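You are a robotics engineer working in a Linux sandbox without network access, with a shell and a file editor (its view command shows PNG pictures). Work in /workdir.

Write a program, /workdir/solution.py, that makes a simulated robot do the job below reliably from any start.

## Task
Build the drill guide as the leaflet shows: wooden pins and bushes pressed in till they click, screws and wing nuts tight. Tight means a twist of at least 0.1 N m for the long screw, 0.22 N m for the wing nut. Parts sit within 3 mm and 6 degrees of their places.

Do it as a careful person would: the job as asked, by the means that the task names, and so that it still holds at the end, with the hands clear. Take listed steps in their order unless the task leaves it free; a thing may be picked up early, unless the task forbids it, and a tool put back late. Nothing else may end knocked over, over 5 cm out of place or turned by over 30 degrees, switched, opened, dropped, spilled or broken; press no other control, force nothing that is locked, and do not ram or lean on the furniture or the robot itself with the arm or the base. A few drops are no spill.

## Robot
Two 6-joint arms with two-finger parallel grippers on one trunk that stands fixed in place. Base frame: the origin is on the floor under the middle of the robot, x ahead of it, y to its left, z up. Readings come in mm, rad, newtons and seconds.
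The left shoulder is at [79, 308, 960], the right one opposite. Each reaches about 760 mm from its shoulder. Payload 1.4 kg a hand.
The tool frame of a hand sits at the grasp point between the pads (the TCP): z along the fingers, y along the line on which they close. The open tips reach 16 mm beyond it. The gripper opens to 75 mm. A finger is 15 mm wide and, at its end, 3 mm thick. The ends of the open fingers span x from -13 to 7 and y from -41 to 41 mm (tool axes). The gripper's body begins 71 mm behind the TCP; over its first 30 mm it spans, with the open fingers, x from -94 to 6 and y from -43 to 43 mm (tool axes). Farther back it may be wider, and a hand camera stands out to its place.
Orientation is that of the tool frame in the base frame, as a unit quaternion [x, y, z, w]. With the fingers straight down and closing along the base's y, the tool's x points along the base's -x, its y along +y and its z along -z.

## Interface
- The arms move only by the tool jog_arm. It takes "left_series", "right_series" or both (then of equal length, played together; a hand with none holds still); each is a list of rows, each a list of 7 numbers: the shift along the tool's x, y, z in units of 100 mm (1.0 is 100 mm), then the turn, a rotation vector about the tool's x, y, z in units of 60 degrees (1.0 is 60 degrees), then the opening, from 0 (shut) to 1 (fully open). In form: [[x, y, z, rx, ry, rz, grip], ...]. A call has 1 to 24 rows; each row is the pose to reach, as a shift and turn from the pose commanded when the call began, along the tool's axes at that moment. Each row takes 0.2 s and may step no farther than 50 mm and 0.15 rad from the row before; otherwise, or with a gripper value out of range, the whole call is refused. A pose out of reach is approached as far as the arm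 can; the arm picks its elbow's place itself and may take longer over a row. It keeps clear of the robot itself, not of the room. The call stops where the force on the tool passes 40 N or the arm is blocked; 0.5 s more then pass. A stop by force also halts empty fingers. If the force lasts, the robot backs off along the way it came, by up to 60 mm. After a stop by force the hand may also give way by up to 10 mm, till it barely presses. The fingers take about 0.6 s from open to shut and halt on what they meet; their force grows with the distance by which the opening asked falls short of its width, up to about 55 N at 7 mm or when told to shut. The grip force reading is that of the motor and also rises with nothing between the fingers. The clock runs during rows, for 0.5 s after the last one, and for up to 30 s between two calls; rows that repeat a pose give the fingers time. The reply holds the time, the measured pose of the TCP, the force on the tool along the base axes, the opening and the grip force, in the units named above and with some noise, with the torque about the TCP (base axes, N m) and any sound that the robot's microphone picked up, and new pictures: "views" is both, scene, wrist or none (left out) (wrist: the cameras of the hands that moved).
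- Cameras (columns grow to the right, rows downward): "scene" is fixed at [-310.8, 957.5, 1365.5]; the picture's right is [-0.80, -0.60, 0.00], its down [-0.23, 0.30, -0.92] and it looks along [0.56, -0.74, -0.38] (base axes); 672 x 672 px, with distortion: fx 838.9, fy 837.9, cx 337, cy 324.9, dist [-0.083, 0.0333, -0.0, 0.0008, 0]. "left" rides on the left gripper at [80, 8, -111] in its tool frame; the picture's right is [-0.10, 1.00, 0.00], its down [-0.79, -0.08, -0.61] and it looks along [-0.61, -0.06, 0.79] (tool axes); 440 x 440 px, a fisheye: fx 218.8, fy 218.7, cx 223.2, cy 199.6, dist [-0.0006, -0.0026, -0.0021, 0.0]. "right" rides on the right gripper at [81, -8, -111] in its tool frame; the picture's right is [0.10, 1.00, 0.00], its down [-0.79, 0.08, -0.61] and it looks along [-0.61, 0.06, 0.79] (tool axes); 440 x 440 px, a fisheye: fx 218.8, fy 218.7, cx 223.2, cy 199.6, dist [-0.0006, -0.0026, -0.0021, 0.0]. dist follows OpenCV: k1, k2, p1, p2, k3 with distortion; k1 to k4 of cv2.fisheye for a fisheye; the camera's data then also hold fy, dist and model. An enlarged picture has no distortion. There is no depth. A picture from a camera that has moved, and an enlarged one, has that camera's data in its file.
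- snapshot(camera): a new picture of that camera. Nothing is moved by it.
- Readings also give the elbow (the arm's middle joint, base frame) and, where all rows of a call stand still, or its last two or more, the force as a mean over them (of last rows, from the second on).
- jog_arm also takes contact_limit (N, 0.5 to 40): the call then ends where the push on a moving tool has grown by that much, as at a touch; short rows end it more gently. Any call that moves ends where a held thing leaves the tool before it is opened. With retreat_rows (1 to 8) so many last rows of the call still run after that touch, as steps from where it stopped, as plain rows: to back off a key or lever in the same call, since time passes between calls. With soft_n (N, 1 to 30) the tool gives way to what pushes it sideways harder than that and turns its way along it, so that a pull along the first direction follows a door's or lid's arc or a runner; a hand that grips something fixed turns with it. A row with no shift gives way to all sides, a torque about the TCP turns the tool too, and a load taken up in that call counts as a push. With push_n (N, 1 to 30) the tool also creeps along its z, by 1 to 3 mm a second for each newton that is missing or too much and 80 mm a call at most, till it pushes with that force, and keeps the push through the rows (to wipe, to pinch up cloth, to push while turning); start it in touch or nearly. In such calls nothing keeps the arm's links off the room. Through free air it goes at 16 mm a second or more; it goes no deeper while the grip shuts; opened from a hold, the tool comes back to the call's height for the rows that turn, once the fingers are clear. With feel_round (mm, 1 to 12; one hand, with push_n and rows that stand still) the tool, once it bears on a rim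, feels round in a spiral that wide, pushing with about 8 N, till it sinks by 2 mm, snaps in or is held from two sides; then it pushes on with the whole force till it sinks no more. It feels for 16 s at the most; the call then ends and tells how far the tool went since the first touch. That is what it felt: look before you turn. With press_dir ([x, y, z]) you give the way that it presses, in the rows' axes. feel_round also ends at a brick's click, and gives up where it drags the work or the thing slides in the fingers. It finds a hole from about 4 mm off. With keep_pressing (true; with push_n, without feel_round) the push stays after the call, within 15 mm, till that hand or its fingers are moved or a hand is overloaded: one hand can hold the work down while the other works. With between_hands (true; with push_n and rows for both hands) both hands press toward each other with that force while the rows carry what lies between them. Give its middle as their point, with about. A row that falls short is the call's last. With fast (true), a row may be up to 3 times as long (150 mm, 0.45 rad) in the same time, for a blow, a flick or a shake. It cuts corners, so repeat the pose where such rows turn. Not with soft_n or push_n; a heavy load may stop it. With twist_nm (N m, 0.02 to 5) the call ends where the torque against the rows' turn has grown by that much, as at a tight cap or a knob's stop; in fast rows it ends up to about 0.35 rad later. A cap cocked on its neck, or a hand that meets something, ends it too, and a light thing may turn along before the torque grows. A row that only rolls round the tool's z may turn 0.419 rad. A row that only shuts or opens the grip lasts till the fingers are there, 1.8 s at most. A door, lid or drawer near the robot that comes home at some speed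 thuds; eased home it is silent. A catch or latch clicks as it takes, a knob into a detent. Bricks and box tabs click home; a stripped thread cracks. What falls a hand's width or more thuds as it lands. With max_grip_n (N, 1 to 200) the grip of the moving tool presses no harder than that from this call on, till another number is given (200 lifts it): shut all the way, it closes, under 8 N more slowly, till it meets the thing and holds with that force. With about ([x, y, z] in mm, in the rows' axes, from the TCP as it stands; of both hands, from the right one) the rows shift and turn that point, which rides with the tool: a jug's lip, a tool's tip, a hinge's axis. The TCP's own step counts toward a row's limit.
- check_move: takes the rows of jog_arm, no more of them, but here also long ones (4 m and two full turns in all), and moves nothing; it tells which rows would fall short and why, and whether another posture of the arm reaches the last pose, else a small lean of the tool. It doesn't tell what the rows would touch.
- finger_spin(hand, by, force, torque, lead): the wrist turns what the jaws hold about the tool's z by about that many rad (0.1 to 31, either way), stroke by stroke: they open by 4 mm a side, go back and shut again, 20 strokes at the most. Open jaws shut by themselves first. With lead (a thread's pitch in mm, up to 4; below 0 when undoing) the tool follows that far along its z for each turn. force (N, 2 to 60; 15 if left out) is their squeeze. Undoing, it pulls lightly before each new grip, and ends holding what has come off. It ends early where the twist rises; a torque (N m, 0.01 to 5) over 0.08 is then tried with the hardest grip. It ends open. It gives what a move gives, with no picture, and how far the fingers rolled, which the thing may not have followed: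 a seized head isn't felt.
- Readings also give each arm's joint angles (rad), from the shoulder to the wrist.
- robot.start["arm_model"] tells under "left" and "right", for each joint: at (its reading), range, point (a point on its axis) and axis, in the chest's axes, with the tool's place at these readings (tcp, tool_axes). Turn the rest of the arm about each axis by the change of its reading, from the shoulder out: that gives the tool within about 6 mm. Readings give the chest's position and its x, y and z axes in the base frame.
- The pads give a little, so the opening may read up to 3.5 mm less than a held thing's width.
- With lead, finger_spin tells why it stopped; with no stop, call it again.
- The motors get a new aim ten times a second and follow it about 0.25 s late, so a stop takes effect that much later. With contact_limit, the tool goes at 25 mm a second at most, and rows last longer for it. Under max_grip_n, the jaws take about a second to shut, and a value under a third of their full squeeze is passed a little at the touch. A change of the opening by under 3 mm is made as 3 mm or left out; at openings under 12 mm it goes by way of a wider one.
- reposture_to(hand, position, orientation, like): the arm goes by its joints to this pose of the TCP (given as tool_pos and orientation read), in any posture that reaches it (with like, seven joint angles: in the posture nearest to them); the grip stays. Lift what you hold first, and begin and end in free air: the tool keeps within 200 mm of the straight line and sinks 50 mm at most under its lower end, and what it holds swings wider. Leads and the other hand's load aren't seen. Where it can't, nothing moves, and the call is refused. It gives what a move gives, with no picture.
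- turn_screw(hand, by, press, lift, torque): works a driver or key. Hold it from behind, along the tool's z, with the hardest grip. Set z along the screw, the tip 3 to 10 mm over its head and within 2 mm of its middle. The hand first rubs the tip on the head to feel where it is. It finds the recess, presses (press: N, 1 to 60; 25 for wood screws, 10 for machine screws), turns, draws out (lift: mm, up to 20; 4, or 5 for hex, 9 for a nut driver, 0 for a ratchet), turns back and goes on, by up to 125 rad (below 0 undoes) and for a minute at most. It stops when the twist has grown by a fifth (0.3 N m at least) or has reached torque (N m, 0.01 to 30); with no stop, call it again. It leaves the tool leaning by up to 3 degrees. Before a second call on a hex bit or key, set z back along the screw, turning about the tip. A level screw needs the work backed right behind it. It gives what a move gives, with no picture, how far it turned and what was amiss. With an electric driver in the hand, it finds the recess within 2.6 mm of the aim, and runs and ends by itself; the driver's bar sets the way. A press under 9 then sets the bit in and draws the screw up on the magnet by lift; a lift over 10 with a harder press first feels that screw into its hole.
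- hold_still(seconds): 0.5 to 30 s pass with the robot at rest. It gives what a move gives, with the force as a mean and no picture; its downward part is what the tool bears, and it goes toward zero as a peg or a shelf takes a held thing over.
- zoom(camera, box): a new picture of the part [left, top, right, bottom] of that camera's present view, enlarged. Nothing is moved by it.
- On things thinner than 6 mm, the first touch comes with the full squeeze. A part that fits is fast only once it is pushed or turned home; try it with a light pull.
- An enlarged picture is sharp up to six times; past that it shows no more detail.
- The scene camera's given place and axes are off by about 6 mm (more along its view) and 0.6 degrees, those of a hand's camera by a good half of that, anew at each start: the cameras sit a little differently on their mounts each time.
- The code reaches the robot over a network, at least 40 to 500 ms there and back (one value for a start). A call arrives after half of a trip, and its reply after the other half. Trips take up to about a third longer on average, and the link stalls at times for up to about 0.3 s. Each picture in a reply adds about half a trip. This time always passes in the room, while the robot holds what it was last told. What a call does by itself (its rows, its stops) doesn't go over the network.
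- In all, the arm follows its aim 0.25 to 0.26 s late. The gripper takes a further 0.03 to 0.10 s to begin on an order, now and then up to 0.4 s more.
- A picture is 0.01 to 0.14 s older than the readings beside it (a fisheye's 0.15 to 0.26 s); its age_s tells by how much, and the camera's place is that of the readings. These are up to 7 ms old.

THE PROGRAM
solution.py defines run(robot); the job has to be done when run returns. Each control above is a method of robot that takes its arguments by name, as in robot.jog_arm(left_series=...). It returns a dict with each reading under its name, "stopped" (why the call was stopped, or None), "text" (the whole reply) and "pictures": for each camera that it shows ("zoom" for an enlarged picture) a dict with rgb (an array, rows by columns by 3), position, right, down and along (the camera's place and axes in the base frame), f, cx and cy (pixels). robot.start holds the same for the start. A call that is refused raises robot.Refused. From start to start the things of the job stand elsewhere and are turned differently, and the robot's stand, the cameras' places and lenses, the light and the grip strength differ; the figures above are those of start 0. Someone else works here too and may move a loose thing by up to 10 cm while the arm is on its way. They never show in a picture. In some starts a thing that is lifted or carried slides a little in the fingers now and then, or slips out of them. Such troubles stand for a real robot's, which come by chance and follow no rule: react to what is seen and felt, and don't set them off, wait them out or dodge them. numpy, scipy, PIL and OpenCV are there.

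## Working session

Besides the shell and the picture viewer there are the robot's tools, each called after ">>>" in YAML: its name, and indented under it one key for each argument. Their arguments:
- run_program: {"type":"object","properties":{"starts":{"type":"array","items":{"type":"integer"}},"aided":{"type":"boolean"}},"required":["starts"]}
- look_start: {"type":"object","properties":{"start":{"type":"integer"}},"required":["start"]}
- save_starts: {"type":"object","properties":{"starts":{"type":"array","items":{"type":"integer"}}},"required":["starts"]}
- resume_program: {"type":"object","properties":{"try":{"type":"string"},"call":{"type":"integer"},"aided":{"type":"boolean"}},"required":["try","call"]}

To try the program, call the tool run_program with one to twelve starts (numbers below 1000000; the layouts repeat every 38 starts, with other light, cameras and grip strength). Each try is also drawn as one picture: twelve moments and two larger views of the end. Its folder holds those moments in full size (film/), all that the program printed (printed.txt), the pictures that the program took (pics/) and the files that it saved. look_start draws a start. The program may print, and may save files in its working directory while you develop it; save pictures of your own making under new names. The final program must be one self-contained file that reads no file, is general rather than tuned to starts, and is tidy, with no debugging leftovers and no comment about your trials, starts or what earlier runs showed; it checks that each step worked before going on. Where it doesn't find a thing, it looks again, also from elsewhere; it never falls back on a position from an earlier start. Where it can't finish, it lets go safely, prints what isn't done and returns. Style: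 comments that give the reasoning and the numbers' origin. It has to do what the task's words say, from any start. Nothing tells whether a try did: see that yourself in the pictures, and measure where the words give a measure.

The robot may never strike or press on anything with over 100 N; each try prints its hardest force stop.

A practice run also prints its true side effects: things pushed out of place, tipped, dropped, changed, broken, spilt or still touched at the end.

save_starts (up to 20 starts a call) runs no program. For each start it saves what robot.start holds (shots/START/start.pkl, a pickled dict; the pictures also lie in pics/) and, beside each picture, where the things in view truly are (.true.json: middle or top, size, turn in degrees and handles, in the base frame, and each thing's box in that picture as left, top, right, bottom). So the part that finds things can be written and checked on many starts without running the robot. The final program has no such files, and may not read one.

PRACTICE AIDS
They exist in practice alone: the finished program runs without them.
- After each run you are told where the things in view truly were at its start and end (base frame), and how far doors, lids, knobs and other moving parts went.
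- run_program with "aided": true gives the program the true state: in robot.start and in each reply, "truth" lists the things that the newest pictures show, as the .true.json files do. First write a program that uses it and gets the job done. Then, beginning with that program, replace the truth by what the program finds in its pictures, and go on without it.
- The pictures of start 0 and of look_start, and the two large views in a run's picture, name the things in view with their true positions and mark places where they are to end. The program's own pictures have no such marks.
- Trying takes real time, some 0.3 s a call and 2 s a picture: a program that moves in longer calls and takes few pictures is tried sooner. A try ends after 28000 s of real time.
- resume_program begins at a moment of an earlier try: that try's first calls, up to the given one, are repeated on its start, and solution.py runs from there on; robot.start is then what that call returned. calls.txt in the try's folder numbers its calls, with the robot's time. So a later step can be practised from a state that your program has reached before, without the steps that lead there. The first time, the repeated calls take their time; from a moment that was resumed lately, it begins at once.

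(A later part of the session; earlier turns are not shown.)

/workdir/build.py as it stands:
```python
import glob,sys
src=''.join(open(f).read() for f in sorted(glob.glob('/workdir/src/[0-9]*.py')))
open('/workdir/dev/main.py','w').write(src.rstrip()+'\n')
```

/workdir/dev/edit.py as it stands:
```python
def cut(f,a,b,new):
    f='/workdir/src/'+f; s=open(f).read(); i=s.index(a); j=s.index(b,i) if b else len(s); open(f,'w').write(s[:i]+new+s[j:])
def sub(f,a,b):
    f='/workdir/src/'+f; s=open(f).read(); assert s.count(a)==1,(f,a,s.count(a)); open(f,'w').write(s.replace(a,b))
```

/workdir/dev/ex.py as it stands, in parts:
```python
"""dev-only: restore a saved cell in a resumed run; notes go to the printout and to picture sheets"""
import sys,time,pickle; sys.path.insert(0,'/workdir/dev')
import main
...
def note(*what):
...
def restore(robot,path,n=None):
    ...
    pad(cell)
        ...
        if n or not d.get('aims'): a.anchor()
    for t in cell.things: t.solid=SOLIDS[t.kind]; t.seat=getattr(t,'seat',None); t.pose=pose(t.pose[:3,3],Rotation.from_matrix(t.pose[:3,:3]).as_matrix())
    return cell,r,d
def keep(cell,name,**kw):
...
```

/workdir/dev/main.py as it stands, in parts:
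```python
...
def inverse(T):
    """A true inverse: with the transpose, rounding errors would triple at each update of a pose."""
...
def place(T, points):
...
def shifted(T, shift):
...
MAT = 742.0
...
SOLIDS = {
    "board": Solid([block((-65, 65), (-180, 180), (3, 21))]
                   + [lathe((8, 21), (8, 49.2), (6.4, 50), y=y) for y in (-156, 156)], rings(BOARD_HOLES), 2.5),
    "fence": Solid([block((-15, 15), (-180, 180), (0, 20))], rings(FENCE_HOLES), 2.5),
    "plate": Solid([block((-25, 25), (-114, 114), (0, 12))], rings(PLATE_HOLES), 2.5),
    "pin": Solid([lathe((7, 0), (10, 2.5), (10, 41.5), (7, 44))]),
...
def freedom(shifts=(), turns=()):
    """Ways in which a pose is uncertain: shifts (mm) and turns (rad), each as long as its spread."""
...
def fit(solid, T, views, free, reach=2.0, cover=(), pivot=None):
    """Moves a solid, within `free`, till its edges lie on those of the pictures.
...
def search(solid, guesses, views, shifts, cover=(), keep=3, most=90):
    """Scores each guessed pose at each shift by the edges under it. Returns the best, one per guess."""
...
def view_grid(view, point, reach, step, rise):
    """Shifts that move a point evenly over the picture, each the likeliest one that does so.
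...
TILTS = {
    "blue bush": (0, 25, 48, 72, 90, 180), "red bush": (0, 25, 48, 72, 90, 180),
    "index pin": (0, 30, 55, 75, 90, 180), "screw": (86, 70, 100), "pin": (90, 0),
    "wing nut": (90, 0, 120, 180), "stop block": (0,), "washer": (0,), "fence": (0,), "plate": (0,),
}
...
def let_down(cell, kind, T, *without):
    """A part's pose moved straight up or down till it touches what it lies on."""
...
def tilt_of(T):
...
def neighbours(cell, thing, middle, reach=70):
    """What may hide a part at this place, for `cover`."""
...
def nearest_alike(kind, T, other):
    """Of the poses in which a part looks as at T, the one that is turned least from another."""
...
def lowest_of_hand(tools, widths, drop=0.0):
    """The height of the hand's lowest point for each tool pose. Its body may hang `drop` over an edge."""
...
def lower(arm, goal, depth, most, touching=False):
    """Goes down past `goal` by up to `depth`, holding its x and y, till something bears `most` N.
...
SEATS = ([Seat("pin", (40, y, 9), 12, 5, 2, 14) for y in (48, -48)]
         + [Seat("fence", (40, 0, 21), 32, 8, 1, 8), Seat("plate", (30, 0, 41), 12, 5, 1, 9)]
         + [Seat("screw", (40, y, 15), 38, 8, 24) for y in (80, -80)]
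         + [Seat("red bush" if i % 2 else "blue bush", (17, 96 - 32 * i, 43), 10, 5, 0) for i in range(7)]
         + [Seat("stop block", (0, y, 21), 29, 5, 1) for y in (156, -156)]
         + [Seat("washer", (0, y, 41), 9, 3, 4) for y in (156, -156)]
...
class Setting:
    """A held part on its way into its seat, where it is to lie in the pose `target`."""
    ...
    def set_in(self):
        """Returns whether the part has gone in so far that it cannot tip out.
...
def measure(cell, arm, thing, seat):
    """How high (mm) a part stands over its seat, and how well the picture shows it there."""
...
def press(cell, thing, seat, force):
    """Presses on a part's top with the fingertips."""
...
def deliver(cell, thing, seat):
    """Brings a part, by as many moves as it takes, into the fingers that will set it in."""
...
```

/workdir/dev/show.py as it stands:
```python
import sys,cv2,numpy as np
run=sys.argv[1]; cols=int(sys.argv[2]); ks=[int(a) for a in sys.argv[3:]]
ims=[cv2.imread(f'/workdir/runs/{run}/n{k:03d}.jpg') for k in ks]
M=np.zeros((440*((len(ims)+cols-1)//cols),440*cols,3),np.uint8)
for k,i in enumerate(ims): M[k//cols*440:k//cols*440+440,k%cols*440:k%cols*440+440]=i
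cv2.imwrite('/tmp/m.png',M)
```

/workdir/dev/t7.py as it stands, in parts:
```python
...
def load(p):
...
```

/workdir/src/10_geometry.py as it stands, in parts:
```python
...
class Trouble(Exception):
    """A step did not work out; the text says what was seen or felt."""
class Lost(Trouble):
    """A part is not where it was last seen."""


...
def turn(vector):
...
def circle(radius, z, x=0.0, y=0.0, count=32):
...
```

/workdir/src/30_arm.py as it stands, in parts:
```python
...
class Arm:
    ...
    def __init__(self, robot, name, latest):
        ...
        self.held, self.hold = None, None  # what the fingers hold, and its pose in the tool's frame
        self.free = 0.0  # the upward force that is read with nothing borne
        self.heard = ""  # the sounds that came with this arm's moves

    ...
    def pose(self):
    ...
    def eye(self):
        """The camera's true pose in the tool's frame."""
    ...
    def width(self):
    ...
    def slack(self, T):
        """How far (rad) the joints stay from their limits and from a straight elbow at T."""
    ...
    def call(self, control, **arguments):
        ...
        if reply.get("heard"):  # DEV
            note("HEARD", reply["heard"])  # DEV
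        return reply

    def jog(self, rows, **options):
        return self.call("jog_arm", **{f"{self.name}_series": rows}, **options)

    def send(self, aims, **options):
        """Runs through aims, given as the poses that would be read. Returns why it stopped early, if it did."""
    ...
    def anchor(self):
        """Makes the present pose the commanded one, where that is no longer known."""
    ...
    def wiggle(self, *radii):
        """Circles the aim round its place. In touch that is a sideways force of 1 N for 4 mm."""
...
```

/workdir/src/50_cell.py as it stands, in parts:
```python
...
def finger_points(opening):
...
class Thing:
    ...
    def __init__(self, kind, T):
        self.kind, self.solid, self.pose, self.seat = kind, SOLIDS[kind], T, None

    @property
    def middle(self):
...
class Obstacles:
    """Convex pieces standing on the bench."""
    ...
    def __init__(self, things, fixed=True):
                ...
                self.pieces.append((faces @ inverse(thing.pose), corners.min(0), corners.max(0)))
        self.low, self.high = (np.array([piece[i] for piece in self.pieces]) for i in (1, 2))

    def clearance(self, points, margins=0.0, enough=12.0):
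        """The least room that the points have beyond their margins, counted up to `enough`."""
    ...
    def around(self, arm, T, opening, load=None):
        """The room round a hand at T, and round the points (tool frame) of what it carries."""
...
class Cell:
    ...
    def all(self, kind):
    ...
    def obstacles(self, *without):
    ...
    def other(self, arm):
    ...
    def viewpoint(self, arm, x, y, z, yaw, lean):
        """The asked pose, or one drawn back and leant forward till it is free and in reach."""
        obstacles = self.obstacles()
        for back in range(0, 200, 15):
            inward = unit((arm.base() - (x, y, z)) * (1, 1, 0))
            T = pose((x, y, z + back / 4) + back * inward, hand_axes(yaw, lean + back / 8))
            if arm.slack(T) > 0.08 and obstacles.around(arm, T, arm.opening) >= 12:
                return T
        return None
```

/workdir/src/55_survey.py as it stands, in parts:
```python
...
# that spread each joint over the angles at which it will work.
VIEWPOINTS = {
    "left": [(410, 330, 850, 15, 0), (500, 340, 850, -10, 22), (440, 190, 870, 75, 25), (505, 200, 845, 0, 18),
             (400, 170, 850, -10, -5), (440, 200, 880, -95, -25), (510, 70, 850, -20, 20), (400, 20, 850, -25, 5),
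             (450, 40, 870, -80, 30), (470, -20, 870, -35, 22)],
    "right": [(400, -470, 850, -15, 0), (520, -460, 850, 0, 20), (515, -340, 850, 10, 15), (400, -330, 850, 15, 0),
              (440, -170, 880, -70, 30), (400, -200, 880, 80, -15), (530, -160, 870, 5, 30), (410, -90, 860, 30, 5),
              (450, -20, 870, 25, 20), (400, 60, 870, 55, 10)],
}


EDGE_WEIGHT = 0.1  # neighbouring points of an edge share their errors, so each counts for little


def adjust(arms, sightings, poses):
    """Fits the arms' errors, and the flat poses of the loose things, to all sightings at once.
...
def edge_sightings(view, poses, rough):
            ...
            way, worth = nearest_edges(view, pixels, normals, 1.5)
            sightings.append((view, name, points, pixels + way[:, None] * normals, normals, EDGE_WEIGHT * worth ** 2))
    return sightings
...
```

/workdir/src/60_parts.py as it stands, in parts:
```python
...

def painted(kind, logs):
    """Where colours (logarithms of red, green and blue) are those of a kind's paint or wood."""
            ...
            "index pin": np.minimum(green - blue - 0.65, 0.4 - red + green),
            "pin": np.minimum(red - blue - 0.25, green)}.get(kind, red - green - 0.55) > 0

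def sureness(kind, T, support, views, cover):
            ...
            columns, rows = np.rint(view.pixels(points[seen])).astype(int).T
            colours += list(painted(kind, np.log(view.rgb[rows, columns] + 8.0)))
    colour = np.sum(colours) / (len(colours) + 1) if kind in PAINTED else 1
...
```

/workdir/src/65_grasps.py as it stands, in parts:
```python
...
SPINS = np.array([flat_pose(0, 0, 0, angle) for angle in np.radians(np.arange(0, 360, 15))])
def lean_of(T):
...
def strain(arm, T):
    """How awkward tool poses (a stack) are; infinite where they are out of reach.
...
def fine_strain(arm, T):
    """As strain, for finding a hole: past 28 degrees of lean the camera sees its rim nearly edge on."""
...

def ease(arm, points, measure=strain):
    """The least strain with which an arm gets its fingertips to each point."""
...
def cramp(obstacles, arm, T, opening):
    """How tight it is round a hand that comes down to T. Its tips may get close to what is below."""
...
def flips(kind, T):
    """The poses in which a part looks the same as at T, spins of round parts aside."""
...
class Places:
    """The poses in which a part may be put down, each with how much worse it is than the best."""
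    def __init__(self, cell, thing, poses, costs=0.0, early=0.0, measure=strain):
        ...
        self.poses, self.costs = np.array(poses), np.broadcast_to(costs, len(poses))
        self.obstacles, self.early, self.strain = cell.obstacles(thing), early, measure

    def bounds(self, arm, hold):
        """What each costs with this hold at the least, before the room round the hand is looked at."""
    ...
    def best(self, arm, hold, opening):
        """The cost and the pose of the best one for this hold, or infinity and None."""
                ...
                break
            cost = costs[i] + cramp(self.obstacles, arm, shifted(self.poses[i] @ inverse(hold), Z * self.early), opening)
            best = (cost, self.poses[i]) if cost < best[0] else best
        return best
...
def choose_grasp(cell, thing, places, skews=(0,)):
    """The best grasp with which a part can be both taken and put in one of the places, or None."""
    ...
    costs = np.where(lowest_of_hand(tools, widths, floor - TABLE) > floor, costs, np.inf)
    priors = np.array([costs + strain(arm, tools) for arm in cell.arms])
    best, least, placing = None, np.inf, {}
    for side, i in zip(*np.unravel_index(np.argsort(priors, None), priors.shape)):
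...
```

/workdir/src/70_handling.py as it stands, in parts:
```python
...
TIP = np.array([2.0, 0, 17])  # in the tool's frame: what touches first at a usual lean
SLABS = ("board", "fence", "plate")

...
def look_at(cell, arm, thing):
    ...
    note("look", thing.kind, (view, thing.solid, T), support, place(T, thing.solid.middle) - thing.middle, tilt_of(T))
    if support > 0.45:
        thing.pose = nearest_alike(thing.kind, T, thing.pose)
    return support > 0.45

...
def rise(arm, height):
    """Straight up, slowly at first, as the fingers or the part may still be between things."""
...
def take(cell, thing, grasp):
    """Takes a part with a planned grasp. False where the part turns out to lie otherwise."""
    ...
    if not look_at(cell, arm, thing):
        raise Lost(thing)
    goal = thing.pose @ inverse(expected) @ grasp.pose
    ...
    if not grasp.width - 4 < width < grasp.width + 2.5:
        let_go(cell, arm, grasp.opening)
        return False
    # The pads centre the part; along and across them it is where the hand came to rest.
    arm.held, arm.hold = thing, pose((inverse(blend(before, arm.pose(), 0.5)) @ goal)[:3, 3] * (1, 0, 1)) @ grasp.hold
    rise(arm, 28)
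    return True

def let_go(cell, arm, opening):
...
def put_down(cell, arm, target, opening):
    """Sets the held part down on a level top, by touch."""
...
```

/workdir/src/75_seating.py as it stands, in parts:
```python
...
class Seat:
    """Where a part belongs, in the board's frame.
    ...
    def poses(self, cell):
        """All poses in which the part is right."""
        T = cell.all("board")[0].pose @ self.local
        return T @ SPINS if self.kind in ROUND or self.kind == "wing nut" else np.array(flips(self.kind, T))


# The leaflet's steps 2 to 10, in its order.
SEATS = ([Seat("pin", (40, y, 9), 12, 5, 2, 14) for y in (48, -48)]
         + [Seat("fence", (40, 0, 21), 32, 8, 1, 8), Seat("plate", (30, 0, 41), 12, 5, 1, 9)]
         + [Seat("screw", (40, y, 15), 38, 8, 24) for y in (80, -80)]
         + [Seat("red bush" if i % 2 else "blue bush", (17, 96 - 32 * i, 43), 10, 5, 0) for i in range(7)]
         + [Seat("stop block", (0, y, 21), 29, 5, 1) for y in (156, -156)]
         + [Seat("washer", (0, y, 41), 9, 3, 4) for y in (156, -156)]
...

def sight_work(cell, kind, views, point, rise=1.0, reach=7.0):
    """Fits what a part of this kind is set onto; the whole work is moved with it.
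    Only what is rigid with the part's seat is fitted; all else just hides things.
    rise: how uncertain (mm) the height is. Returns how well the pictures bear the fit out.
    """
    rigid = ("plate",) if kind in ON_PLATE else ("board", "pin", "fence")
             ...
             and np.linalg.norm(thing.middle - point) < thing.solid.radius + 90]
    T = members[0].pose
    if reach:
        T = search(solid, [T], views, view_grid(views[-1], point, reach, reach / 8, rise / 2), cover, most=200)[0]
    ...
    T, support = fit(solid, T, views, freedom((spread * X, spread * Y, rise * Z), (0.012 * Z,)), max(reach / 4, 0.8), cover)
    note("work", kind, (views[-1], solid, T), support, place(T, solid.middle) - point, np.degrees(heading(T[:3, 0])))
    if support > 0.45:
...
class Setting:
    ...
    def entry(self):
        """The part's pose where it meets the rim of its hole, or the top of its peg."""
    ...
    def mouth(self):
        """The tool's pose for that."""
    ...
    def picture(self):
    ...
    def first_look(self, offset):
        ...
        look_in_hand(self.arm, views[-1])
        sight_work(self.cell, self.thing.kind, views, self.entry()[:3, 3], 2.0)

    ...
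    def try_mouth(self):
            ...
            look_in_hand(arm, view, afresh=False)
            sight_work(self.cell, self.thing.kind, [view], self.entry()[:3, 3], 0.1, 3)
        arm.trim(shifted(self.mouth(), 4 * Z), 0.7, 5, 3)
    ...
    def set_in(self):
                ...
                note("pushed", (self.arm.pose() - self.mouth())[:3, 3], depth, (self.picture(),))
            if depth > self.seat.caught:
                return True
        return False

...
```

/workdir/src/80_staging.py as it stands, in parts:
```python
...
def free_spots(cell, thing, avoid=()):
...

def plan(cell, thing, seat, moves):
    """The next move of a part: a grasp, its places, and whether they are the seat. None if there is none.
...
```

```bash
cd /workdir && cat > /tmp/e.py <<'EOF'
import sys; sys.path.insert(0,'/workdir/dev')
from edit import *
cut('55_survey.py','VIEWPOINTS = {','def adjust(','''VIEWPOINTS = {
    "left": [(410, 330, 850, 15, 0), (500, 340, 850, -10, 22), (440, 228, 830, 90, -28), (440, 190, 870, 75, 25),
             (505, 200, 845, 0, 18), (400, 228, 825, 0, 48), (400, 170, 850, -10, -5), (470, 200, 825, -60, 45),
             (440, 200, 880, -95, -25), (510, 70, 850, -20, 20), (400, 20, 850, -25, 5), (430, -30, 825, -110, -25),
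             (450, 40, 870, -80, 30), (470, -20, 870, -35, 22), (560, -40, 825, -40, 35)],
    "right": [(400, -470, 850, -15, 0), (520, -460, 850, 0, 20), (480, -420, 825, -10, 45), (515, -340, 850, 10, 15),
              (400, -330, 850, 15, 0), (400, -250, 825, 0, 48), (440, -170, 880, -70, 30), (440, -150, 830, -90, -28),
              (400, -200, 880, 80, -15), (560, -200, 825, 20, 35), (530, -160, 870, 5, 30), (410, -90, 860, 30, 5),
              (450, -20, 870, 25, 20), (400, 60, 870, 55, 10), (440, 200, 830, 70, 35)],
}


''')
sub('55_survey.py','EDGE_WEIGHT * worth ** 2','0.7 * worth ** 2')
sub('50_cell.py','''        """The asked pose, or one drawn back and leant forward till it is free and in reach."""''',
'''        """The asked pose, or one drawn back and leant forward till it is free and in reach.

        All of the hand stays 20 mm over the studs, the tallest of the things that may not be known yet.
        """''')
sub('50_cell.py','''            if arm.slack(T) > 0.08 and obstacles.around(arm, T, arm.opening) >= 12:''',
'''            T = shifted(T, Z * max(MAT + 70 - lowest_of_hand(T[None], 75)[0], 0))
            if arm.slack(T) > 0.08 and obstacles.around(arm, T, arm.opening) >= 12:''')
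sub('70_handling.py','''    if support > 0.45:
        thing.pose = nearest_alike(thing.kind, T, thing.pose)
    return support > 0.45''','''    if support > SURE:
        thing.pose = nearest_alike(thing.kind, T, thing.pose)
    return support > SURE''')
sub('70_handling.py','''SLABS = (''','''SURE = 0.33  # the bare mat bears a part's edges out to 0.25 at the most
SLABS = (''')
EOF
python /tmp/e.py && python build.py && cat > solution.py <<'EOF'
import sys; sys.path.insert(0,'/workdir/dev')
from ex import *
def run(robot):
    cell,r,d=restore(robot,'/workdir/runs/056_start1/e11c.pk')
    for a,e in zip(cell.arms,pickle.load(open('/tmp/best_errors.pk','rb'))): a.errors=e
    STATE['quiet']=('lower','slide','push','stroke','state','pressed')
    board=cell.all('board')[0]
    for t in cell.things:
        if not t.seat: print(t.kind,t.middle,round(tilt_of(t.pose)))
    for i in (12,13,14):
        seat=SEATS[i]
        t=[t for t in cell.all(seat.kind) if not t.seat][0]
        g,target=deliver(cell,t,seat); keep(cell,f'f{i}a',g=g,target=target)
        ok=Setting(cell,g.arm,seat,target).set_in(); note('set',ok)
        if not ok: return
        let_go(cell,g.arm,g.width+12); t.seat=seat; t.pose=nearest_alike(t.kind,board.pose@seat.local,t.pose); keep(cell,f'f{i}b')
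        if i==12: note('press',press(cell,t,seat,32))
        else: note('measure',measure(cell,g.arm,t,seat))
        keep(cell,f'f{i}c')
EOF
cp /tmp/best_errors.pk dev/best_errors.pk
```

```text
(no output)
```

>>> resume_program:
  try: "056_start1"
  call: 1325

```text
start 1: the program ran to its end; ended at 2457 s after 132 calls; force stops 0; side effects: jig bush3 is still touched; jig bush2 is still touched; picture: runs/058_start1/film.png
truly, at the start (base frame, mm): guide fence middle [355.0, -112.0, 752.0], turned -90.0 degrees; bush plate middle [285.0, -112.0, 748.0], turned -90.0 degrees; stop block middle [263.0, -304.0, 752.0], turned 74.0 degrees; wide washer middle [375.0, -362.0, 753.0], turned -90.0 degrees; stop block middle [256.0, -367.0, 752.0], turned 109.0 degrees; wide washer middle [375.0, -422.0, 753.0], turned -90.0 degrees; index pin middle [286.0, 70.0, 762.0], turned 119.0 degrees; blue drill bush middle [235.0, 220.0, 752.0], turned -147.0 degrees; red drill bush middle [265.0, 158.0, 752.0], turned 107.0 degrees; blue drill bush middle [332.0, 207.0, 753.0], turned -84.0 degrees; red drill bush middle [465.0, 236.0, 752.0], turned 31.0 degrees; blue drill bush middle [237.0, 305.0, 752.0], turned 131.0 degrees; red drill bush middle [379.0, 158.0, 752.0], turned 106.0 degrees; blue drill bush middle [230.0, 162.0, 752.0], turned 78.0 degrees; locating pin middle [425.0, 288.0, 764.0], turned -90.0 degrees; long screw middle [260.0, 34.0, 746.0], turned -19.0 degrees
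truly, at the end (base frame, mm): guide fence middle [508.0, -112.0, 773.0], turned -90.0 degrees; bush plate middle [499.0, -112.0, 789.0], turned -90.0 degrees; stop block middle [263.0, -304.0, 752.0], turned 74.0 degrees; wide washer middle [375.0, -362.0, 753.0], turned -90.0 degrees; stop block middle [256.0, -367.0, 752.0], turned 109.0 degrees; wide washer middle [375.0, -422.0, 753.0], turned -90.0 degrees; index pin middle [293.0, 92.0, 750.0], turned 150.0 degrees; blue drill bush middle [486.0, -144.0, 795.0], turned -85.0 degrees; red drill bush middle [486.0, -176.0, 795.0], turned 14.0 degrees; blue drill bush middle [487.0, -209.0, 803.0], turned -162.0 degrees; red drill bush middle [486.0, -112.0, 795.0], turned -30.0 degrees; blue drill bush middle [485.0, -16.0, 795.0], turned 35.0 degrees; red drill bush middle [485.0, -48.0, 795.0], turned 13.0 degrees; blue drill bush middle [486.0, -80.0, 795.0], turned -102.0 degrees; long screw middle [509.0, -32.0, 778.0], turned 78.0 degrees; wing nut middle [476.0, -490.0, 750.0], turned 9.0 degrees
board [ 570.  -114.7  768.4] 0
washer [ 475. -362.  753.] 0
washer [ 475. -422.  753.] 0
stop block [ 362.7 -305.1  752.6] 0
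stop block [ 355.8 -367.8  752.3] 0
blue bush [438.5 206.7 752.6] 21
index pin [393.   92.  751.2] 80
wing nut [ 582.9 -380.8  749.7] 93
wing nut [ 575.8 -489.4  749.6] 84
[1325] plan blue bush [438.5 206.7 752.6] 21 [(1.3, 'r', 39, True)]
[1328] look blue bush 0.68 [-1.9  1.1 -1.6] 92.36 #0
[1328] plan blue bush [436.6 207.8 751.1] 92 [(13.1, 'l', 33, False)]
[1333] look blue bush 0.82 [-1.5  1.2 -0.7] 92.50 #1
[1343] grip 16.50 18 [-0.1 -1.3  1.6] [-0.   0.2 -0. ]
[1347] in hand blue bush 0.64 [1.3 2.2 1.7] [ 0.1 -1.4  0. ] #2
[1354] plan blue bush [422.4  22.7 752.9] 90 [(6.0, 'r', 54, True), (9.9, 'l', -27, False)]
[1359] look blue bush 0.95 [ 1.2  0.1 -4.5] 75.18 #3
[1359] plan blue bush [423.7  22.8 748.4] 75 [(4.2, 'r', 54, True)]
[1361] look blue bush 0.95 [ 1.1 -1.   0.5] 76.97 #4
[1361] plan blue bush [424.8  21.8 748.8] 77 [(4.4, 'r', 54, True)]
[1363] look blue bush 0.95 [-0.1  0.1  0.1] 76.87 #5
[1373] grip 16.50 18 [-0.4 -0.2  3.7] [-0.2 -0.   0.1]
[1378] in hand blue bush 0.96 [-0.5  1.1  3.7] [ 0.6 -7.3  0.2] #6
[1378] work blue bush 0.81 [-2.   1.1 -5.3] 0.05 #7
[1383] felt -5.33 2.70
[1385] in hand blue bush 0.75 [0.2 0.1 0. ] [-0.5 -0.9 -0.1] #8
[1385] work blue bush 0.95 [-0.2  0.6  0. ] 0.20 #9
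[1393] hop [ 0.4  0.2 -3.8] 3.17
[1396] pushed [ 0.1  1.5 -6.2] 4.51 #10
[1398] in hand blue bush 0.74 [0.2 0.2 0. ] [-0.6 -0.4  0.2] #11
[1398] work blue bush 0.99 [0.  0.8 0. ] 0.30 #12
[1404] hop [ 0.7  0.3 -3.2] 2.59
[1407] pushed [ 0.1  1.2 -5.3] 3.69 #13
[1409] in hand blue bush 0.71 [-0.1  0.   0. ] [-0.1 -0.2  0.2] #14
[1409] work blue bush 0.99 [-0.2  0.3  0. ] 0.35 #15
[1416] hop [ 0.6  0.  -3.2] 2.61
[1419] pushed [-0.2 -0.  -5.7] 3.42 #16
[1421] in hand blue bush 0.76 [ 0. -0. -0.] [0.  0.1 0. ] #17
[1421] work blue bush 0.89 [ 0.7 -1.7 -0. ] 0.18 #18
[1428] hop [ 0.2  0.9 -3.8] 2.66
[1431] pushed [ 0.2  0.9 -5.2] 3.43 #19
[1433] in hand blue bush 0.73 [-0.  0.  0.] [-0.1 -0.   0.2] #20
[1433] work blue bush 0.99 [-0.2 -0.5 -0. ] 0.06 #21
[1440] hop [ 0.3  0.5 -2.8] 2.09
[1443] pushed [ 0.7  0.7 -5.1] 3.10 #22
[1445] in hand blue bush 0.76 [-0. -0.  0.] [0.1 0.  0.2] #23
[1445] work blue bush 0.99 [ 0.  -0.4 -0. ] 0.07 #24
[1453] hop [ 0.6 -0.1 -2.2] 1.51
[1457] pushed [-0.3  3.1 -5.7] 3.41 #25
[1457] set False
```

```bash
cd /workdir && python dev/show.py 058_start1 4 6 8 9 10 13 16 22 25
```

```text
(no output)
```

View /tmp/m.png

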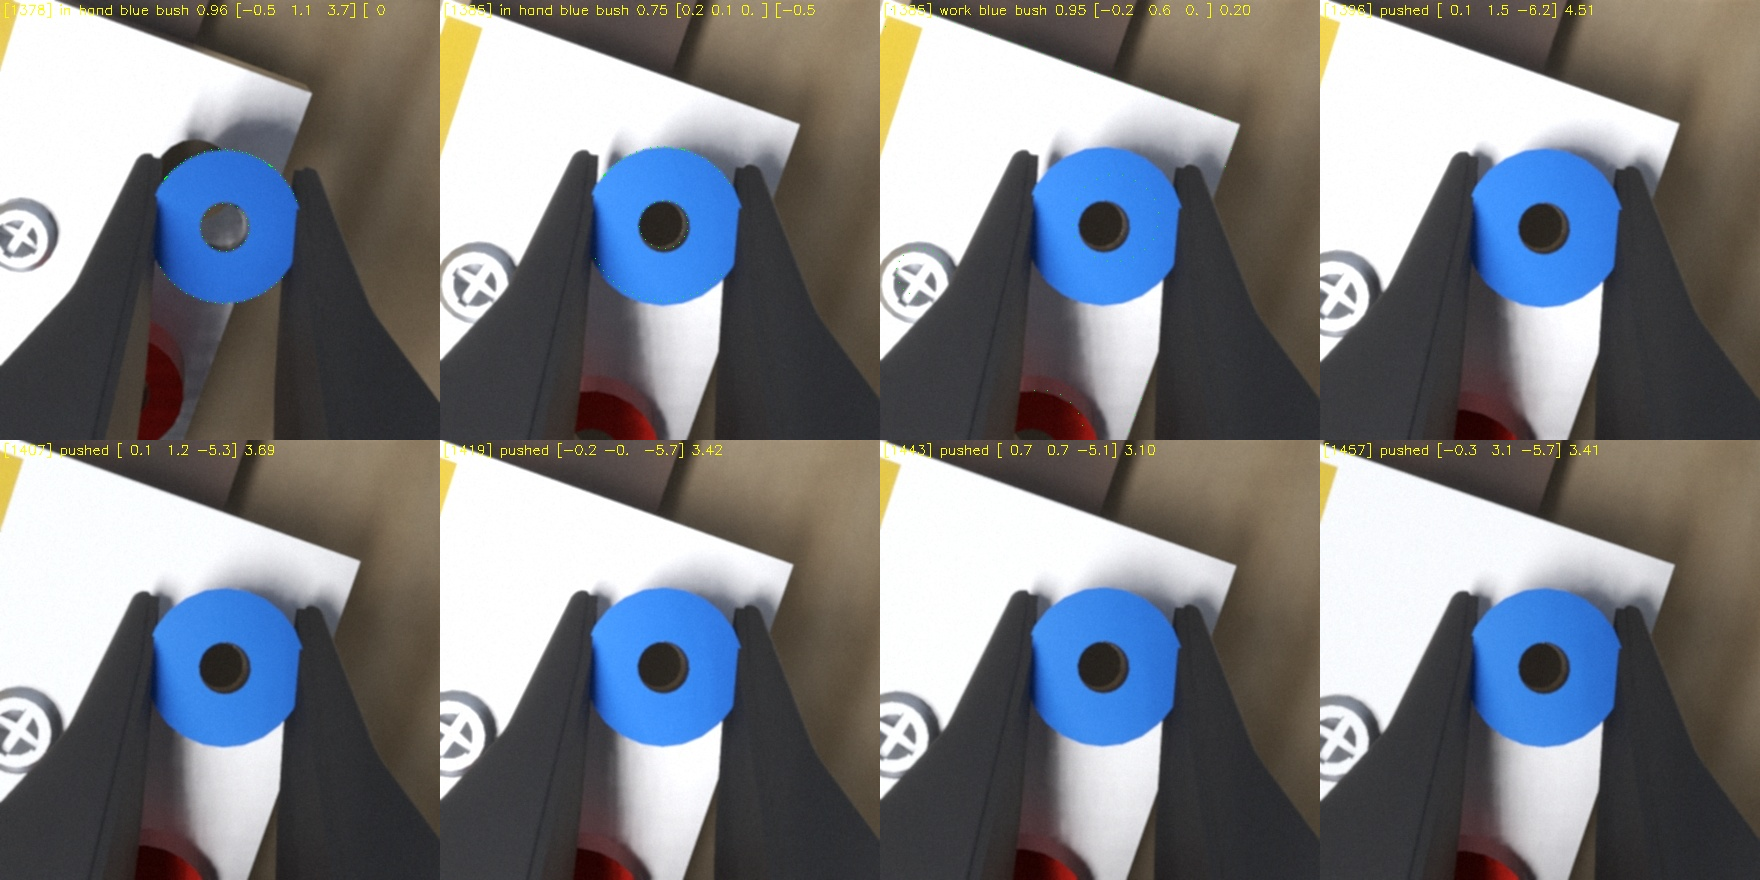

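```bash
cd /workdir && cat > /tmp/e.py <<'EOF'
import sys; sys.path.insert(0,'/workdir/dev')
from edit import *
sub('65_grasps.py','''        self.obstacles, self.early, self.strain = cell.obstacles(thing), early, measure
''','''        self.obstacles, self.early, self.strain = cell.obstacles(thing), early, measure
        self.beside = Obstacles([other for other in cell.things if other is not thing and other.kind not in SLABS], False)
''')
sub('65_grasps.py','''            cost = costs[i] + cramp(self.obstacles, arm, shifted(self.poses[i] @ inverse(hold), Z * self.early), opening)
''','''            T = shifted(self.poses[i] @ inverse(hold), Z * self.early)
            # The fingers may take a part up to 6 mm deeper than planned; their heels then come down on its neighbours.
            snug = self.beside.clearance(place(shifted(T, -6 * Z), finger_points(opening)), enough=2)
            cost = costs[i] + cramp(self.obstacles, arm, T, opening) + min(2 - snug, 6)
''')
sub('50_cell.py','''        self.low, self.high = (np.array([piece[i] for piece in self.pieces]) for i in (1, 2))''',
'''        self.low, self.high = (np.array([piece[i] for piece in self.pieces]).reshape(-1, 3) for i in (1, 2))''')
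sub('75_seating.py','def sight_work(cell, kind, views, point, rise=1.0, reach=7.0):','def sight_work(cell, kind, views, point, reach=7.0):')
sub('75_seating.py','''    rise: how uncertain (mm) the height is. Returns how well the pictures bear the fit out.
''','''    Its height is left as it is: the arm knows that better than a picture's scale tells it.
    Returns how well the pictures bear the fit out.
''')
cut('75_seating.py','    T = members[0].pose\n','    note("work"','''    T = search(solid, [members[0].pose], views, view_grid(views[-1], point, reach, reach / 8, 0), cover, most=200)[0]
    T, support = fit(solid, T, views, freedom((3 * X, 3 * Y), (0.012 * Z,)), max(reach / 4, 0.8), cover)
''')
sub('75_seating.py','views, self.entry()[:3, 3], 2.0)','views, self.entry()[:3, 3])')
sub('75_seating.py','[view], self.entry()[:3, 3], 0.1, 3)','[view], self.entry()[:3, 3], 3)')
sub('75_seating.py','Seat("stop block", (0, y, 21), 29, 5, 1)','Seat("stop block", (0, y, 21), 29, 14, 1)')
sub('75_seating.py','''            if depth > self.seat.caught:
                return True
''','''            if self.seat.entered < depth < self.seat.caught:
                self.arm.wiggle(5, 9)
                depth = lower(self.arm, self.mouth(), self.seat.depth, self.seat.push, touching=True)
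                note("wiggled", (self.arm.pose() - self.mouth())[:3, 3], depth, (self.picture(),))
            if depth > self.seat.caught:
                return True
''')
EOF
python /tmp/e.py && python build.py && cat > solution.py <<'EOF'
import sys; sys.path.insert(0,'/workdir/dev')
from ex import *
def run(robot):
    cell,r,d=restore(robot,'/workdir/runs/058_start1/f12a.pk')
    STATE['quiet']=('lower','slide','push','stroke','state','pressed')
    board=cell.all('board')[0]
    for i in (12,13,14):
        seat=SEATS[i]
        t=[t for t in cell.all(seat.kind) if not t.seat][0]
        if i==12:
            g=d['g']; target=Places(cell,t,seat.poses(cell),early=seat.early,measure=fine_strain).best(g.arm,g.arm.hold,g.width+6); print(target[0]); target=target[1]
        else: g,target=deliver(cell,t,seat); keep(cell,f'f{i}a',g=g,target=target)
        ok=Setting(cell,g.arm,seat,target).set_in(); note('set',ok)
        if not ok: return
        let_go(cell,g.arm,g.width+12); t.seat=seat; t.pose=nearest_alike(t.kind,board.pose@seat.local,t.pose); keep(cell,f'f{i}b')
        if i==12: note('press',press(cell,t,seat,32))
        else: note('measure',measure(cell,g.arm,t,seat))
        keep(cell,f'f{i}c')
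EOF
grep -n "state" runs/058_start1/log.txt
```

```text
77:  NOTE [1374] state f12a call 1374
```

>>> resume_program:
  try: "058_start1"
  call: 1374

```text
start 1: the program crashed; ended at 2369 s after 0 calls; force stops 0; side effects: jig bush3 is still touched; picture: runs/059_start1/film.png
truly, at the start (base frame, mm): guide fence middle [355.0, -112.0, 752.0], turned -90.0 degrees; bush plate middle [285.0, -112.0, 748.0], turned -90.0 degrees; stop block middle [263.0, -304.0, 752.0], turned 74.0 degrees; wide washer middle [375.0, -362.0, 753.0], turned -90.0 degrees; stop block middle [256.0, -367.0, 752.0], turned 109.0 degrees; wide washer middle [375.0, -422.0, 753.0], turned -90.0 degrees; index pin middle [286.0, 70.0, 762.0], turned 119.0 degrees; blue drill bush middle [235.0, 220.0, 752.0], turned -147.0 degrees; red drill bush middle [265.0, 158.0, 752.0], turned 107.0 degrees; blue drill bush middle [332.0, 207.0, 753.0], turned -84.0 degrees; red drill bush middle [465.0, 236.0, 752.0], turned 31.0 degrees; blue drill bush middle [237.0, 305.0, 752.0], turned 131.0 degrees; red drill bush middle [379.0, 158.0, 752.0], turned 106.0 degrees; blue drill bush middle [230.0, 162.0, 752.0], turned 78.0 degrees; locating pin middle [425.0, 288.0, 764.0], turned -90.0 degrees; long screw middle [260.0, 34.0, 746.0], turned -19.0 degrees
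truly, at the end (base frame, mm): guide fence middle [508.0, -112.0, 773.0], turned -90.0 degrees; bush plate middle [499.0, -112.0, 789.0], turned -90.0 degrees; stop block middle [263.0, -304.0, 752.0], turned 74.0 degrees; wide washer middle [375.0, -362.0, 753.0], turned -90.0 degrees; stop block middle [256.0, -367.0, 752.0], turned 109.0 degrees; wide washer middle [375.0, -422.0, 753.0], turned -90.0 degrees; index pin middle [293.0, 92.0, 750.0], turned 150.0 degrees; blue drill bush middle [486.0, -144.0, 795.0], turned -85.0 degrees; red drill bush middle [486.0, -176.0, 795.0], turned 14.0 degrees; blue drill bush middle [323.0, 19.0, 775.0], turned 154.0 degrees; red drill bush middle [486.0, -112.0, 795.0], turned -30.0 degrees; blue drill bush middle [485.0, -16.0, 795.0], turned 35.0 degrees; red drill bush middle [485.0, -48.0, 795.0], turned 13.0 degrees; blue drill bush middle [486.0, -80.0, 795.0], turned -102.0 degrees; long screw middle [509.0, -32.0, 778.0], turned 75.0 degrees; wing nut middle [476.0, -490.0, 750.0], turned 9.0 degrees
inf
Traceback (most recent call last):
  File "solution.py", line 13, in run
    ok=Setting(cell,g.arm,seat,target).set_in(); note('set',ok)
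       ~~~~~~~^^^^^^^^^^^^^^^^^^^^^^^^
  File "/workdir/dev/main.py", line 1793, in __init__
    self.local = inverse(self.board.pose) @ target
                 ~~~~~~~~~~~~~~~~~~~~~~~~~^~~~~~~~
ValueError: matmul: Input operand 1 does not have enough dimensions (has 0, gufunc core with signature (n?,k),(k,m?)->(n?,m?) requires 1)
```

```bash
cd /workdir && cat > /tmp/e.py <<'EOF'
import sys; sys.path.insert(0,'/workdir/dev')
from edit import *
sub('50_cell.py','''        self.kind, self.solid, self.pose, self.seat = kind, SOLIDS[kind], T, None
''','''        self.kind, self.solid, self.pose, self.seat = kind, SOLIDS[kind], T, None
        self.failures = 0  # tries that came to nothing since it was last put down elsewhere
''')
sub('30_arm.py','''        self.free = 0.0 ''','''        self.taken_from = None  # the pose in which the held part lay
        self.free = 0.0 ''')
sub('30_arm.py','''            note("HEARD", reply["heard"])  # DEV
''','''            note("HEARD", reply["heard"])  # DEV
        if self.held and self.width() < 1.5:
            thing, self.held = self.held, None
            thing.pose = self.pose() @ self.hold
            self.anchor()
            raise Lost(thing, "slipped out of the fingers")
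''')
sub('10_geometry.py','''    """A part is not where it was last seen."""
''','''    """A part is not where it is thought to be."""

    def __init__(self, thing, how):
        super().__init__(f"the {thing.kind} {how}")
        self.thing = thing
''')
sub('70_handling.py','raise Lost(thing)','raise Lost(thing, "is not where it was seen")')
sub('70_handling.py','''    rise(arm, 28)
''','''    arm.taken_from = thing.pose
    rise(arm, 28)
''')
sub('65_grasps.py','''    priors = np.array([costs + strain(arm, tools) for arm in cell.arms])
''','''    # After failures, a changing preference for some heading keeps the same grasp from being tried for ever.
    costs = costs + min(thing.failures, 2) * (1 + tools[:, :2, :2].sum(2) @ circle(0.7, 0, count=5)[2 * thing.failures % 5, :2])
    priors = np.array([costs + strain(arm, tools) for arm in cell.arms])
''')
cut('80_staging.py','def plan(',None,'''def set_aside(cell, arm):
    """Puts the held part down wherever its hold allows: upright if that can be, else as it lay."""
    thing = arm.held
    points, crowding = free_spots(cell, thing)
    costs = crowding + ease(arm, points)
    good, poses, totals = np.argsort(costs)[:25], [], []
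    upright = [] if thing.kind in ("pin", "screw") else [(np.eye(4), 0)]
    for (T, cost), spin in itertools.product(upright + [(arm.taken_from, 3)], SPINS[::2]):
        T = let_down(cell, thing.kind, pose(points[0], spin[:3, :3] @ T[:3, :3]) @ pose(-thing.solid.middle), thing)
        poses += [shifted(T, point - points[0]) for point in points[good]]
        totals += list(costs[good] + cost)
    target = Places(cell, thing, poses, totals, early=3).best(arm, arm.hold, arm.width() + 6)[1]
    put_down(cell, arm, arm.taken_from if target is None else target, arm.width() + 12)


def plan(cell, thing, seat, moves):
    """The next move of a part: a grasp, its places, and whether they are the seat. None if there is none.

    moves: how often it has been put down already. Each time makes another one less welcome.
    """
    options, bother = [], 2.5 + 3 * moves - 2 * thing.failures

    def consider(places, extra, last=False):
        grasp = choose_grasp(cell, thing, places)
        if grasp:
            options.append((grasp.cost + extra, grasp, places, last))

    def wanting(level):
        return not options or min(option[0] for option in options) > level

    places = seat.places(cell, thing)
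    consider(places, 0, last=True)
    if thing.kind not in SLABS + ("screw",) and wanting(bother):
        places = upright_stands(cell, thing, seat)
        consider(places, bother)
        bother += 2.5
    if 90 in TILTS[thing.kind] + (90,) * (thing.kind == "screw") and wanting(bother + 5):
        consider(lying_stands(cell, thing, places), bother)
    note("plan", thing.kind, thing.middle, round(tilt_of(thing.pose)), [(round(float(o[0]), 1), o[1].arm.name[0], round(lean_of(o[1].pose)), o[3]) for o in options])
    return min(options, key=lambda option: option[0])[1:] if options else None


def deliver(cell, thing, seat):
    """Brings a part, by as many moves as it takes, into the fingers that will set it in.

    Returns that arm, and the pose in which it can best set the part in.
    """
    moves = 0
    for _ in range(12):
        step = plan(cell, thing, seat, moves)
        if step is None:
            raise Trouble(f"no hand gets at the {thing.kind} at {thing.middle.round()}")
        grasp, places, last = step
        if take(cell, thing, grasp):
            arm = grasp.arm
            target = places.best(arm, arm.hold if last else grasp.hold, grasp.width + 6)[1]
            if target is None:
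                set_aside(cell, arm)
            elif last:
                return arm, target
            else:
                put_down(cell, arm, target, grasp.width + 12)
            moves, thing.failures = moves + 1, 0
    raise Trouble(f"the {thing.kind} could not be taken")


''')
sub('70_handling.py','''        let_go(cell, arm, grasp.opening)
        return False''','''        thing.failures += 1
        let_go(cell, arm, grasp.opening)
        return False''')
sub('75_seating.py','''self.kind == "wing nut" else np.array(flips(self.kind, T))
''','''self.kind == "wing nut" else np.array(flips(self.kind, T))

    def places(self, cell, thing):
        return Places(cell, thing, self.poses(cell), early=self.early,
                      measure=turning_strain if self.kind == "wing nut" else fine_strain)
''')
sub('65_grasps.py','''def ease(arm''','''def turning_strain(arm, T):
    """As fine_strain, for a hand that goes on to turn what it holds clockwise, by half a turn if it can."""
    later = [T.copy() for _ in range(4)]
    for i, turned in enumerate(later):
        turned[..., :3, :3] = turn(-Z * (i + 1) * np.pi / 4) @ T[..., :3, :3]
    return fine_strain(arm, T) + 2.5 * np.logical_or.accumulate([arm.slack(turned) < 0.08 for turned in later]).sum(0)


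def ease(arm''')
EOF
python /tmp/e.py && python build.py && sed -i 's/    for t in cell.things: t.solid=SOLIDS\[t.kind\]; t.seat=getattr/    for t in cell.things: t.failures=getattr(t,"failures",0); t.solid=SOLIDS[t.kind]; t.seat=getattr/' dev/ex.py && cat > solution.py <<'EOF'
import sys; sys.path.insert(0,'/workdir/dev')
from ex import *
def run(robot):
    cell,r,d=restore(robot,'/workdir/runs/058_start1/f12a.pk')
    STATE['quiet']=('lower','slide','push','stroke','state','pressed','in hand','work')
    board=cell.all('board')[0]
    g=d['g']; g.arm.taken_from=g.arm.held.pose; set_aside(cell,g.arm)
    for i in (12,13,14,15,16):
        seat=SEATS[i]
        t=[t for t in cell.all(seat.kind) if not t.seat][0]
        arm,target=deliver(cell,t,seat); keep(cell,f'f{i}a',arm=arm,target=target)
        ok=Setting(cell,arm,seat,target).set_in(); note('set',ok)
        if not ok: return
        let_go(cell,arm,arm.width()+12); t.seat=seat; t.pose=nearest_alike(t.kind,board.pose@seat.local,t.pose); keep(cell,f'f{i}b')
        if i==12: note('press',press(cell,t,seat,32))
        else: note('measure',measure(cell,arm,t,seat))
        keep(cell,f'f{i}c')
EOF
```

```text
(no output)
```

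>>> resume_program:
  try: "058_start1"
  call: 1374

```text
start 1: the program crashed; ended at 2473 s after 67 calls; force stops 0; side effects: none; picture: runs/060_start1/film.png
truly, at the start (base frame, mm): guide fence middle [355.0, -112.0, 752.0], turned -90.0 degrees; bush plate middle [285.0, -112.0, 748.0], turned -90.0 degrees; stop block middle [263.0, -304.0, 752.0], turned 74.0 degrees; wide washer middle [375.0, -362.0, 753.0], turned -90.0 degrees; stop block middle [256.0, -367.0, 752.0], turned 109.0 degrees; wide washer middle [375.0, -422.0, 753.0], turned -90.0 degrees; index pin middle [286.0, 70.0, 762.0], turned 119.0 degrees; blue drill bush middle [235.0, 220.0, 752.0], turned -147.0 degrees; red drill bush middle [265.0, 158.0, 752.0], turned 107.0 degrees; blue drill bush middle [332.0, 207.0, 753.0], turned -84.0 degrees; red drill bush middle [465.0, 236.0, 752.0], turned 31.0 degrees; blue drill bush middle [237.0, 305.0, 752.0], turned 131.0 degrees; red drill bush middle [379.0, 158.0, 752.0], turned 106.0 degrees; blue drill bush middle [230.0, 162.0, 752.0], turned 78.0 degrees; locating pin middle [425.0, 288.0, 764.0], turned -90.0 degrees; long screw middle [260.0, 34.0, 746.0], turned -19.0 degrees
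truly, at the end (base frame, mm): guide fence middle [508.0, -112.0, 773.0], turned -90.0 degrees; bush plate middle [499.0, -112.0, 789.0], turned -90.0 degrees; stop block middle [263.0, -304.0, 752.0], turned 74.0 degrees; wide washer middle [375.0, -362.0, 753.0], turned -90.0 degrees; stop block middle [256.0, -367.0, 752.0], turned 109.0 degrees; wide washer middle [375.0, -422.0, 753.0], turned -90.0 degrees; index pin middle [293.0, 92.0, 750.0], turned 150.0 degrees; blue drill bush middle [486.0, -144.0, 795.0], turned -85.0 degrees; red drill bush middle [486.0, -176.0, 795.0], turned 14.0 degrees; blue drill bush middle [486.0, -208.0, 795.0], turned -175.0 degrees; red drill bush middle [486.0, -112.0, 795.0], turned -30.0 degrees; blue drill bush middle [485.0, -16.0, 795.0], turned 35.0 degrees; red drill bush middle [485.0, -48.0, 795.0], turned 14.0 degrees; blue drill bush middle [486.0, -80.0, 795.0], turned -102.0 degrees; long screw middle [509.0, -32.0, 778.0], turned 77.0 degrees; wing nut middle [476.0, -490.0, 750.0], turned 9.0 degrees
[1385] plan blue bush [ 343.1 -476.7  752.3] 1 [(0.4, 'r', 21, True)]
[1388] look blue bush 0.73 [ 0.7 -0.8  0.2] 0.00 #1
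[1392] grip 16.20 18 [-0.5  0.9  0.1] [-0.2 -0.1 -0. ]
[1404] felt 3.15 3.50
[1415] hop [  1.7  -0.4 -10.8] 10.11
[1418] pushed [  1.   -1.4 -11.5] 9.92 #6
[1418] set True
[1423] high 0.94 [ 0.1 -0.3 -0.1] #8
[1434] HEARD snap
[1438] high 0.95 [ 0.2 -0.2 -1.2] #11
[1438] press (np.float64(-1.174091480271727), np.float64(0.9523525494472861))
[1438] plan stop block [ 362.7 -305.1  752.6] 0 [(2.9, 'r', 15, False)]
[1441] look stop block 0.27 [ 1.   1.9 -0.9] 0.00 #12
Traceback (most recent call last):
  File "solution.py", line 11, in run
    arm,target=deliver(cell,t,seat); keep(cell,f'f{i}a',arm=arm,target=target)
               ~~~~~~~^^^^^^^^^^^^^
  File "/workdir/dev/main.py", line 2130, in deliver
    if take(cell, thing, grasp):
       ~~~~^^^^^^^^^^^^^^^^^^^^
  File "/workdir/dev/main.py", line 1693, in take
    raise Lost(thing, "is not where it was seen")
main.Lost: the stop block is not where it was seen
```

```bash
cd /workdir && python dev/show.py 060_start1 3 1 8 12
```

```text
(no output)
```

View /tmp/m.png

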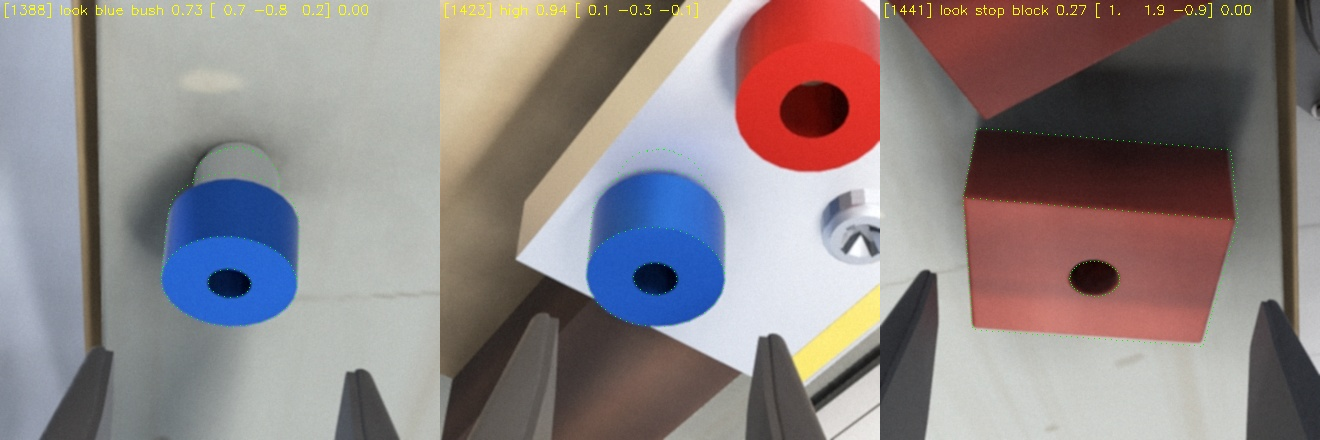

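```bash
cd /workdir && cat > /tmp/e.py <<'EOF'
import sys; sys.path.insert(0,'/workdir/dev')
from edit import *
sub('60_parts.py','def painted(kind, logs):','def painted(kind, logs, glare=0.0):')
sub('60_parts.py','red - green - 0.55) > 0','red - green - 0.55) > -glare')
sub('60_parts.py','np.log(view.rgb[rows, columns] + 8.0)))','np.log(view.rgb[rows, columns] + 8.0), glare=0.25))')
EOF
python /tmp/e.py && python build.py && cat > solution.py <<'EOF'
import sys; sys.path.insert(0,'/workdir/dev')
from ex import *
def run(robot):
    cell,r,d=restore(robot,'/workdir/runs/060_start1/f12c.pk')
    STATE['quiet']=('lower','slide','push','stroke','state','pressed','in hand','work')
    board=cell.all('board')[0]
    for i in (13,14,15,16):
        seat=SEATS[i]
        t=[t for t in cell.all(seat.kind) if not t.seat][0]
        arm,target=deliver(cell,t,seat); keep(cell,f'f{i}a',arm=arm,target=target)
        ok=Setting(cell,arm,seat,target).set_in(); note('set',ok)
        if not ok: return
        let_go(cell,arm,arm.width()+12); t.seat=seat; t.pose=nearest_alike(t.kind,board.pose@seat.local,t.pose); keep(cell,f'f{i}b')
        note('measure',measure(cell,arm,t,seat))
        keep(cell,f'f{i}c')
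EOF
```

```text
(no output)
```

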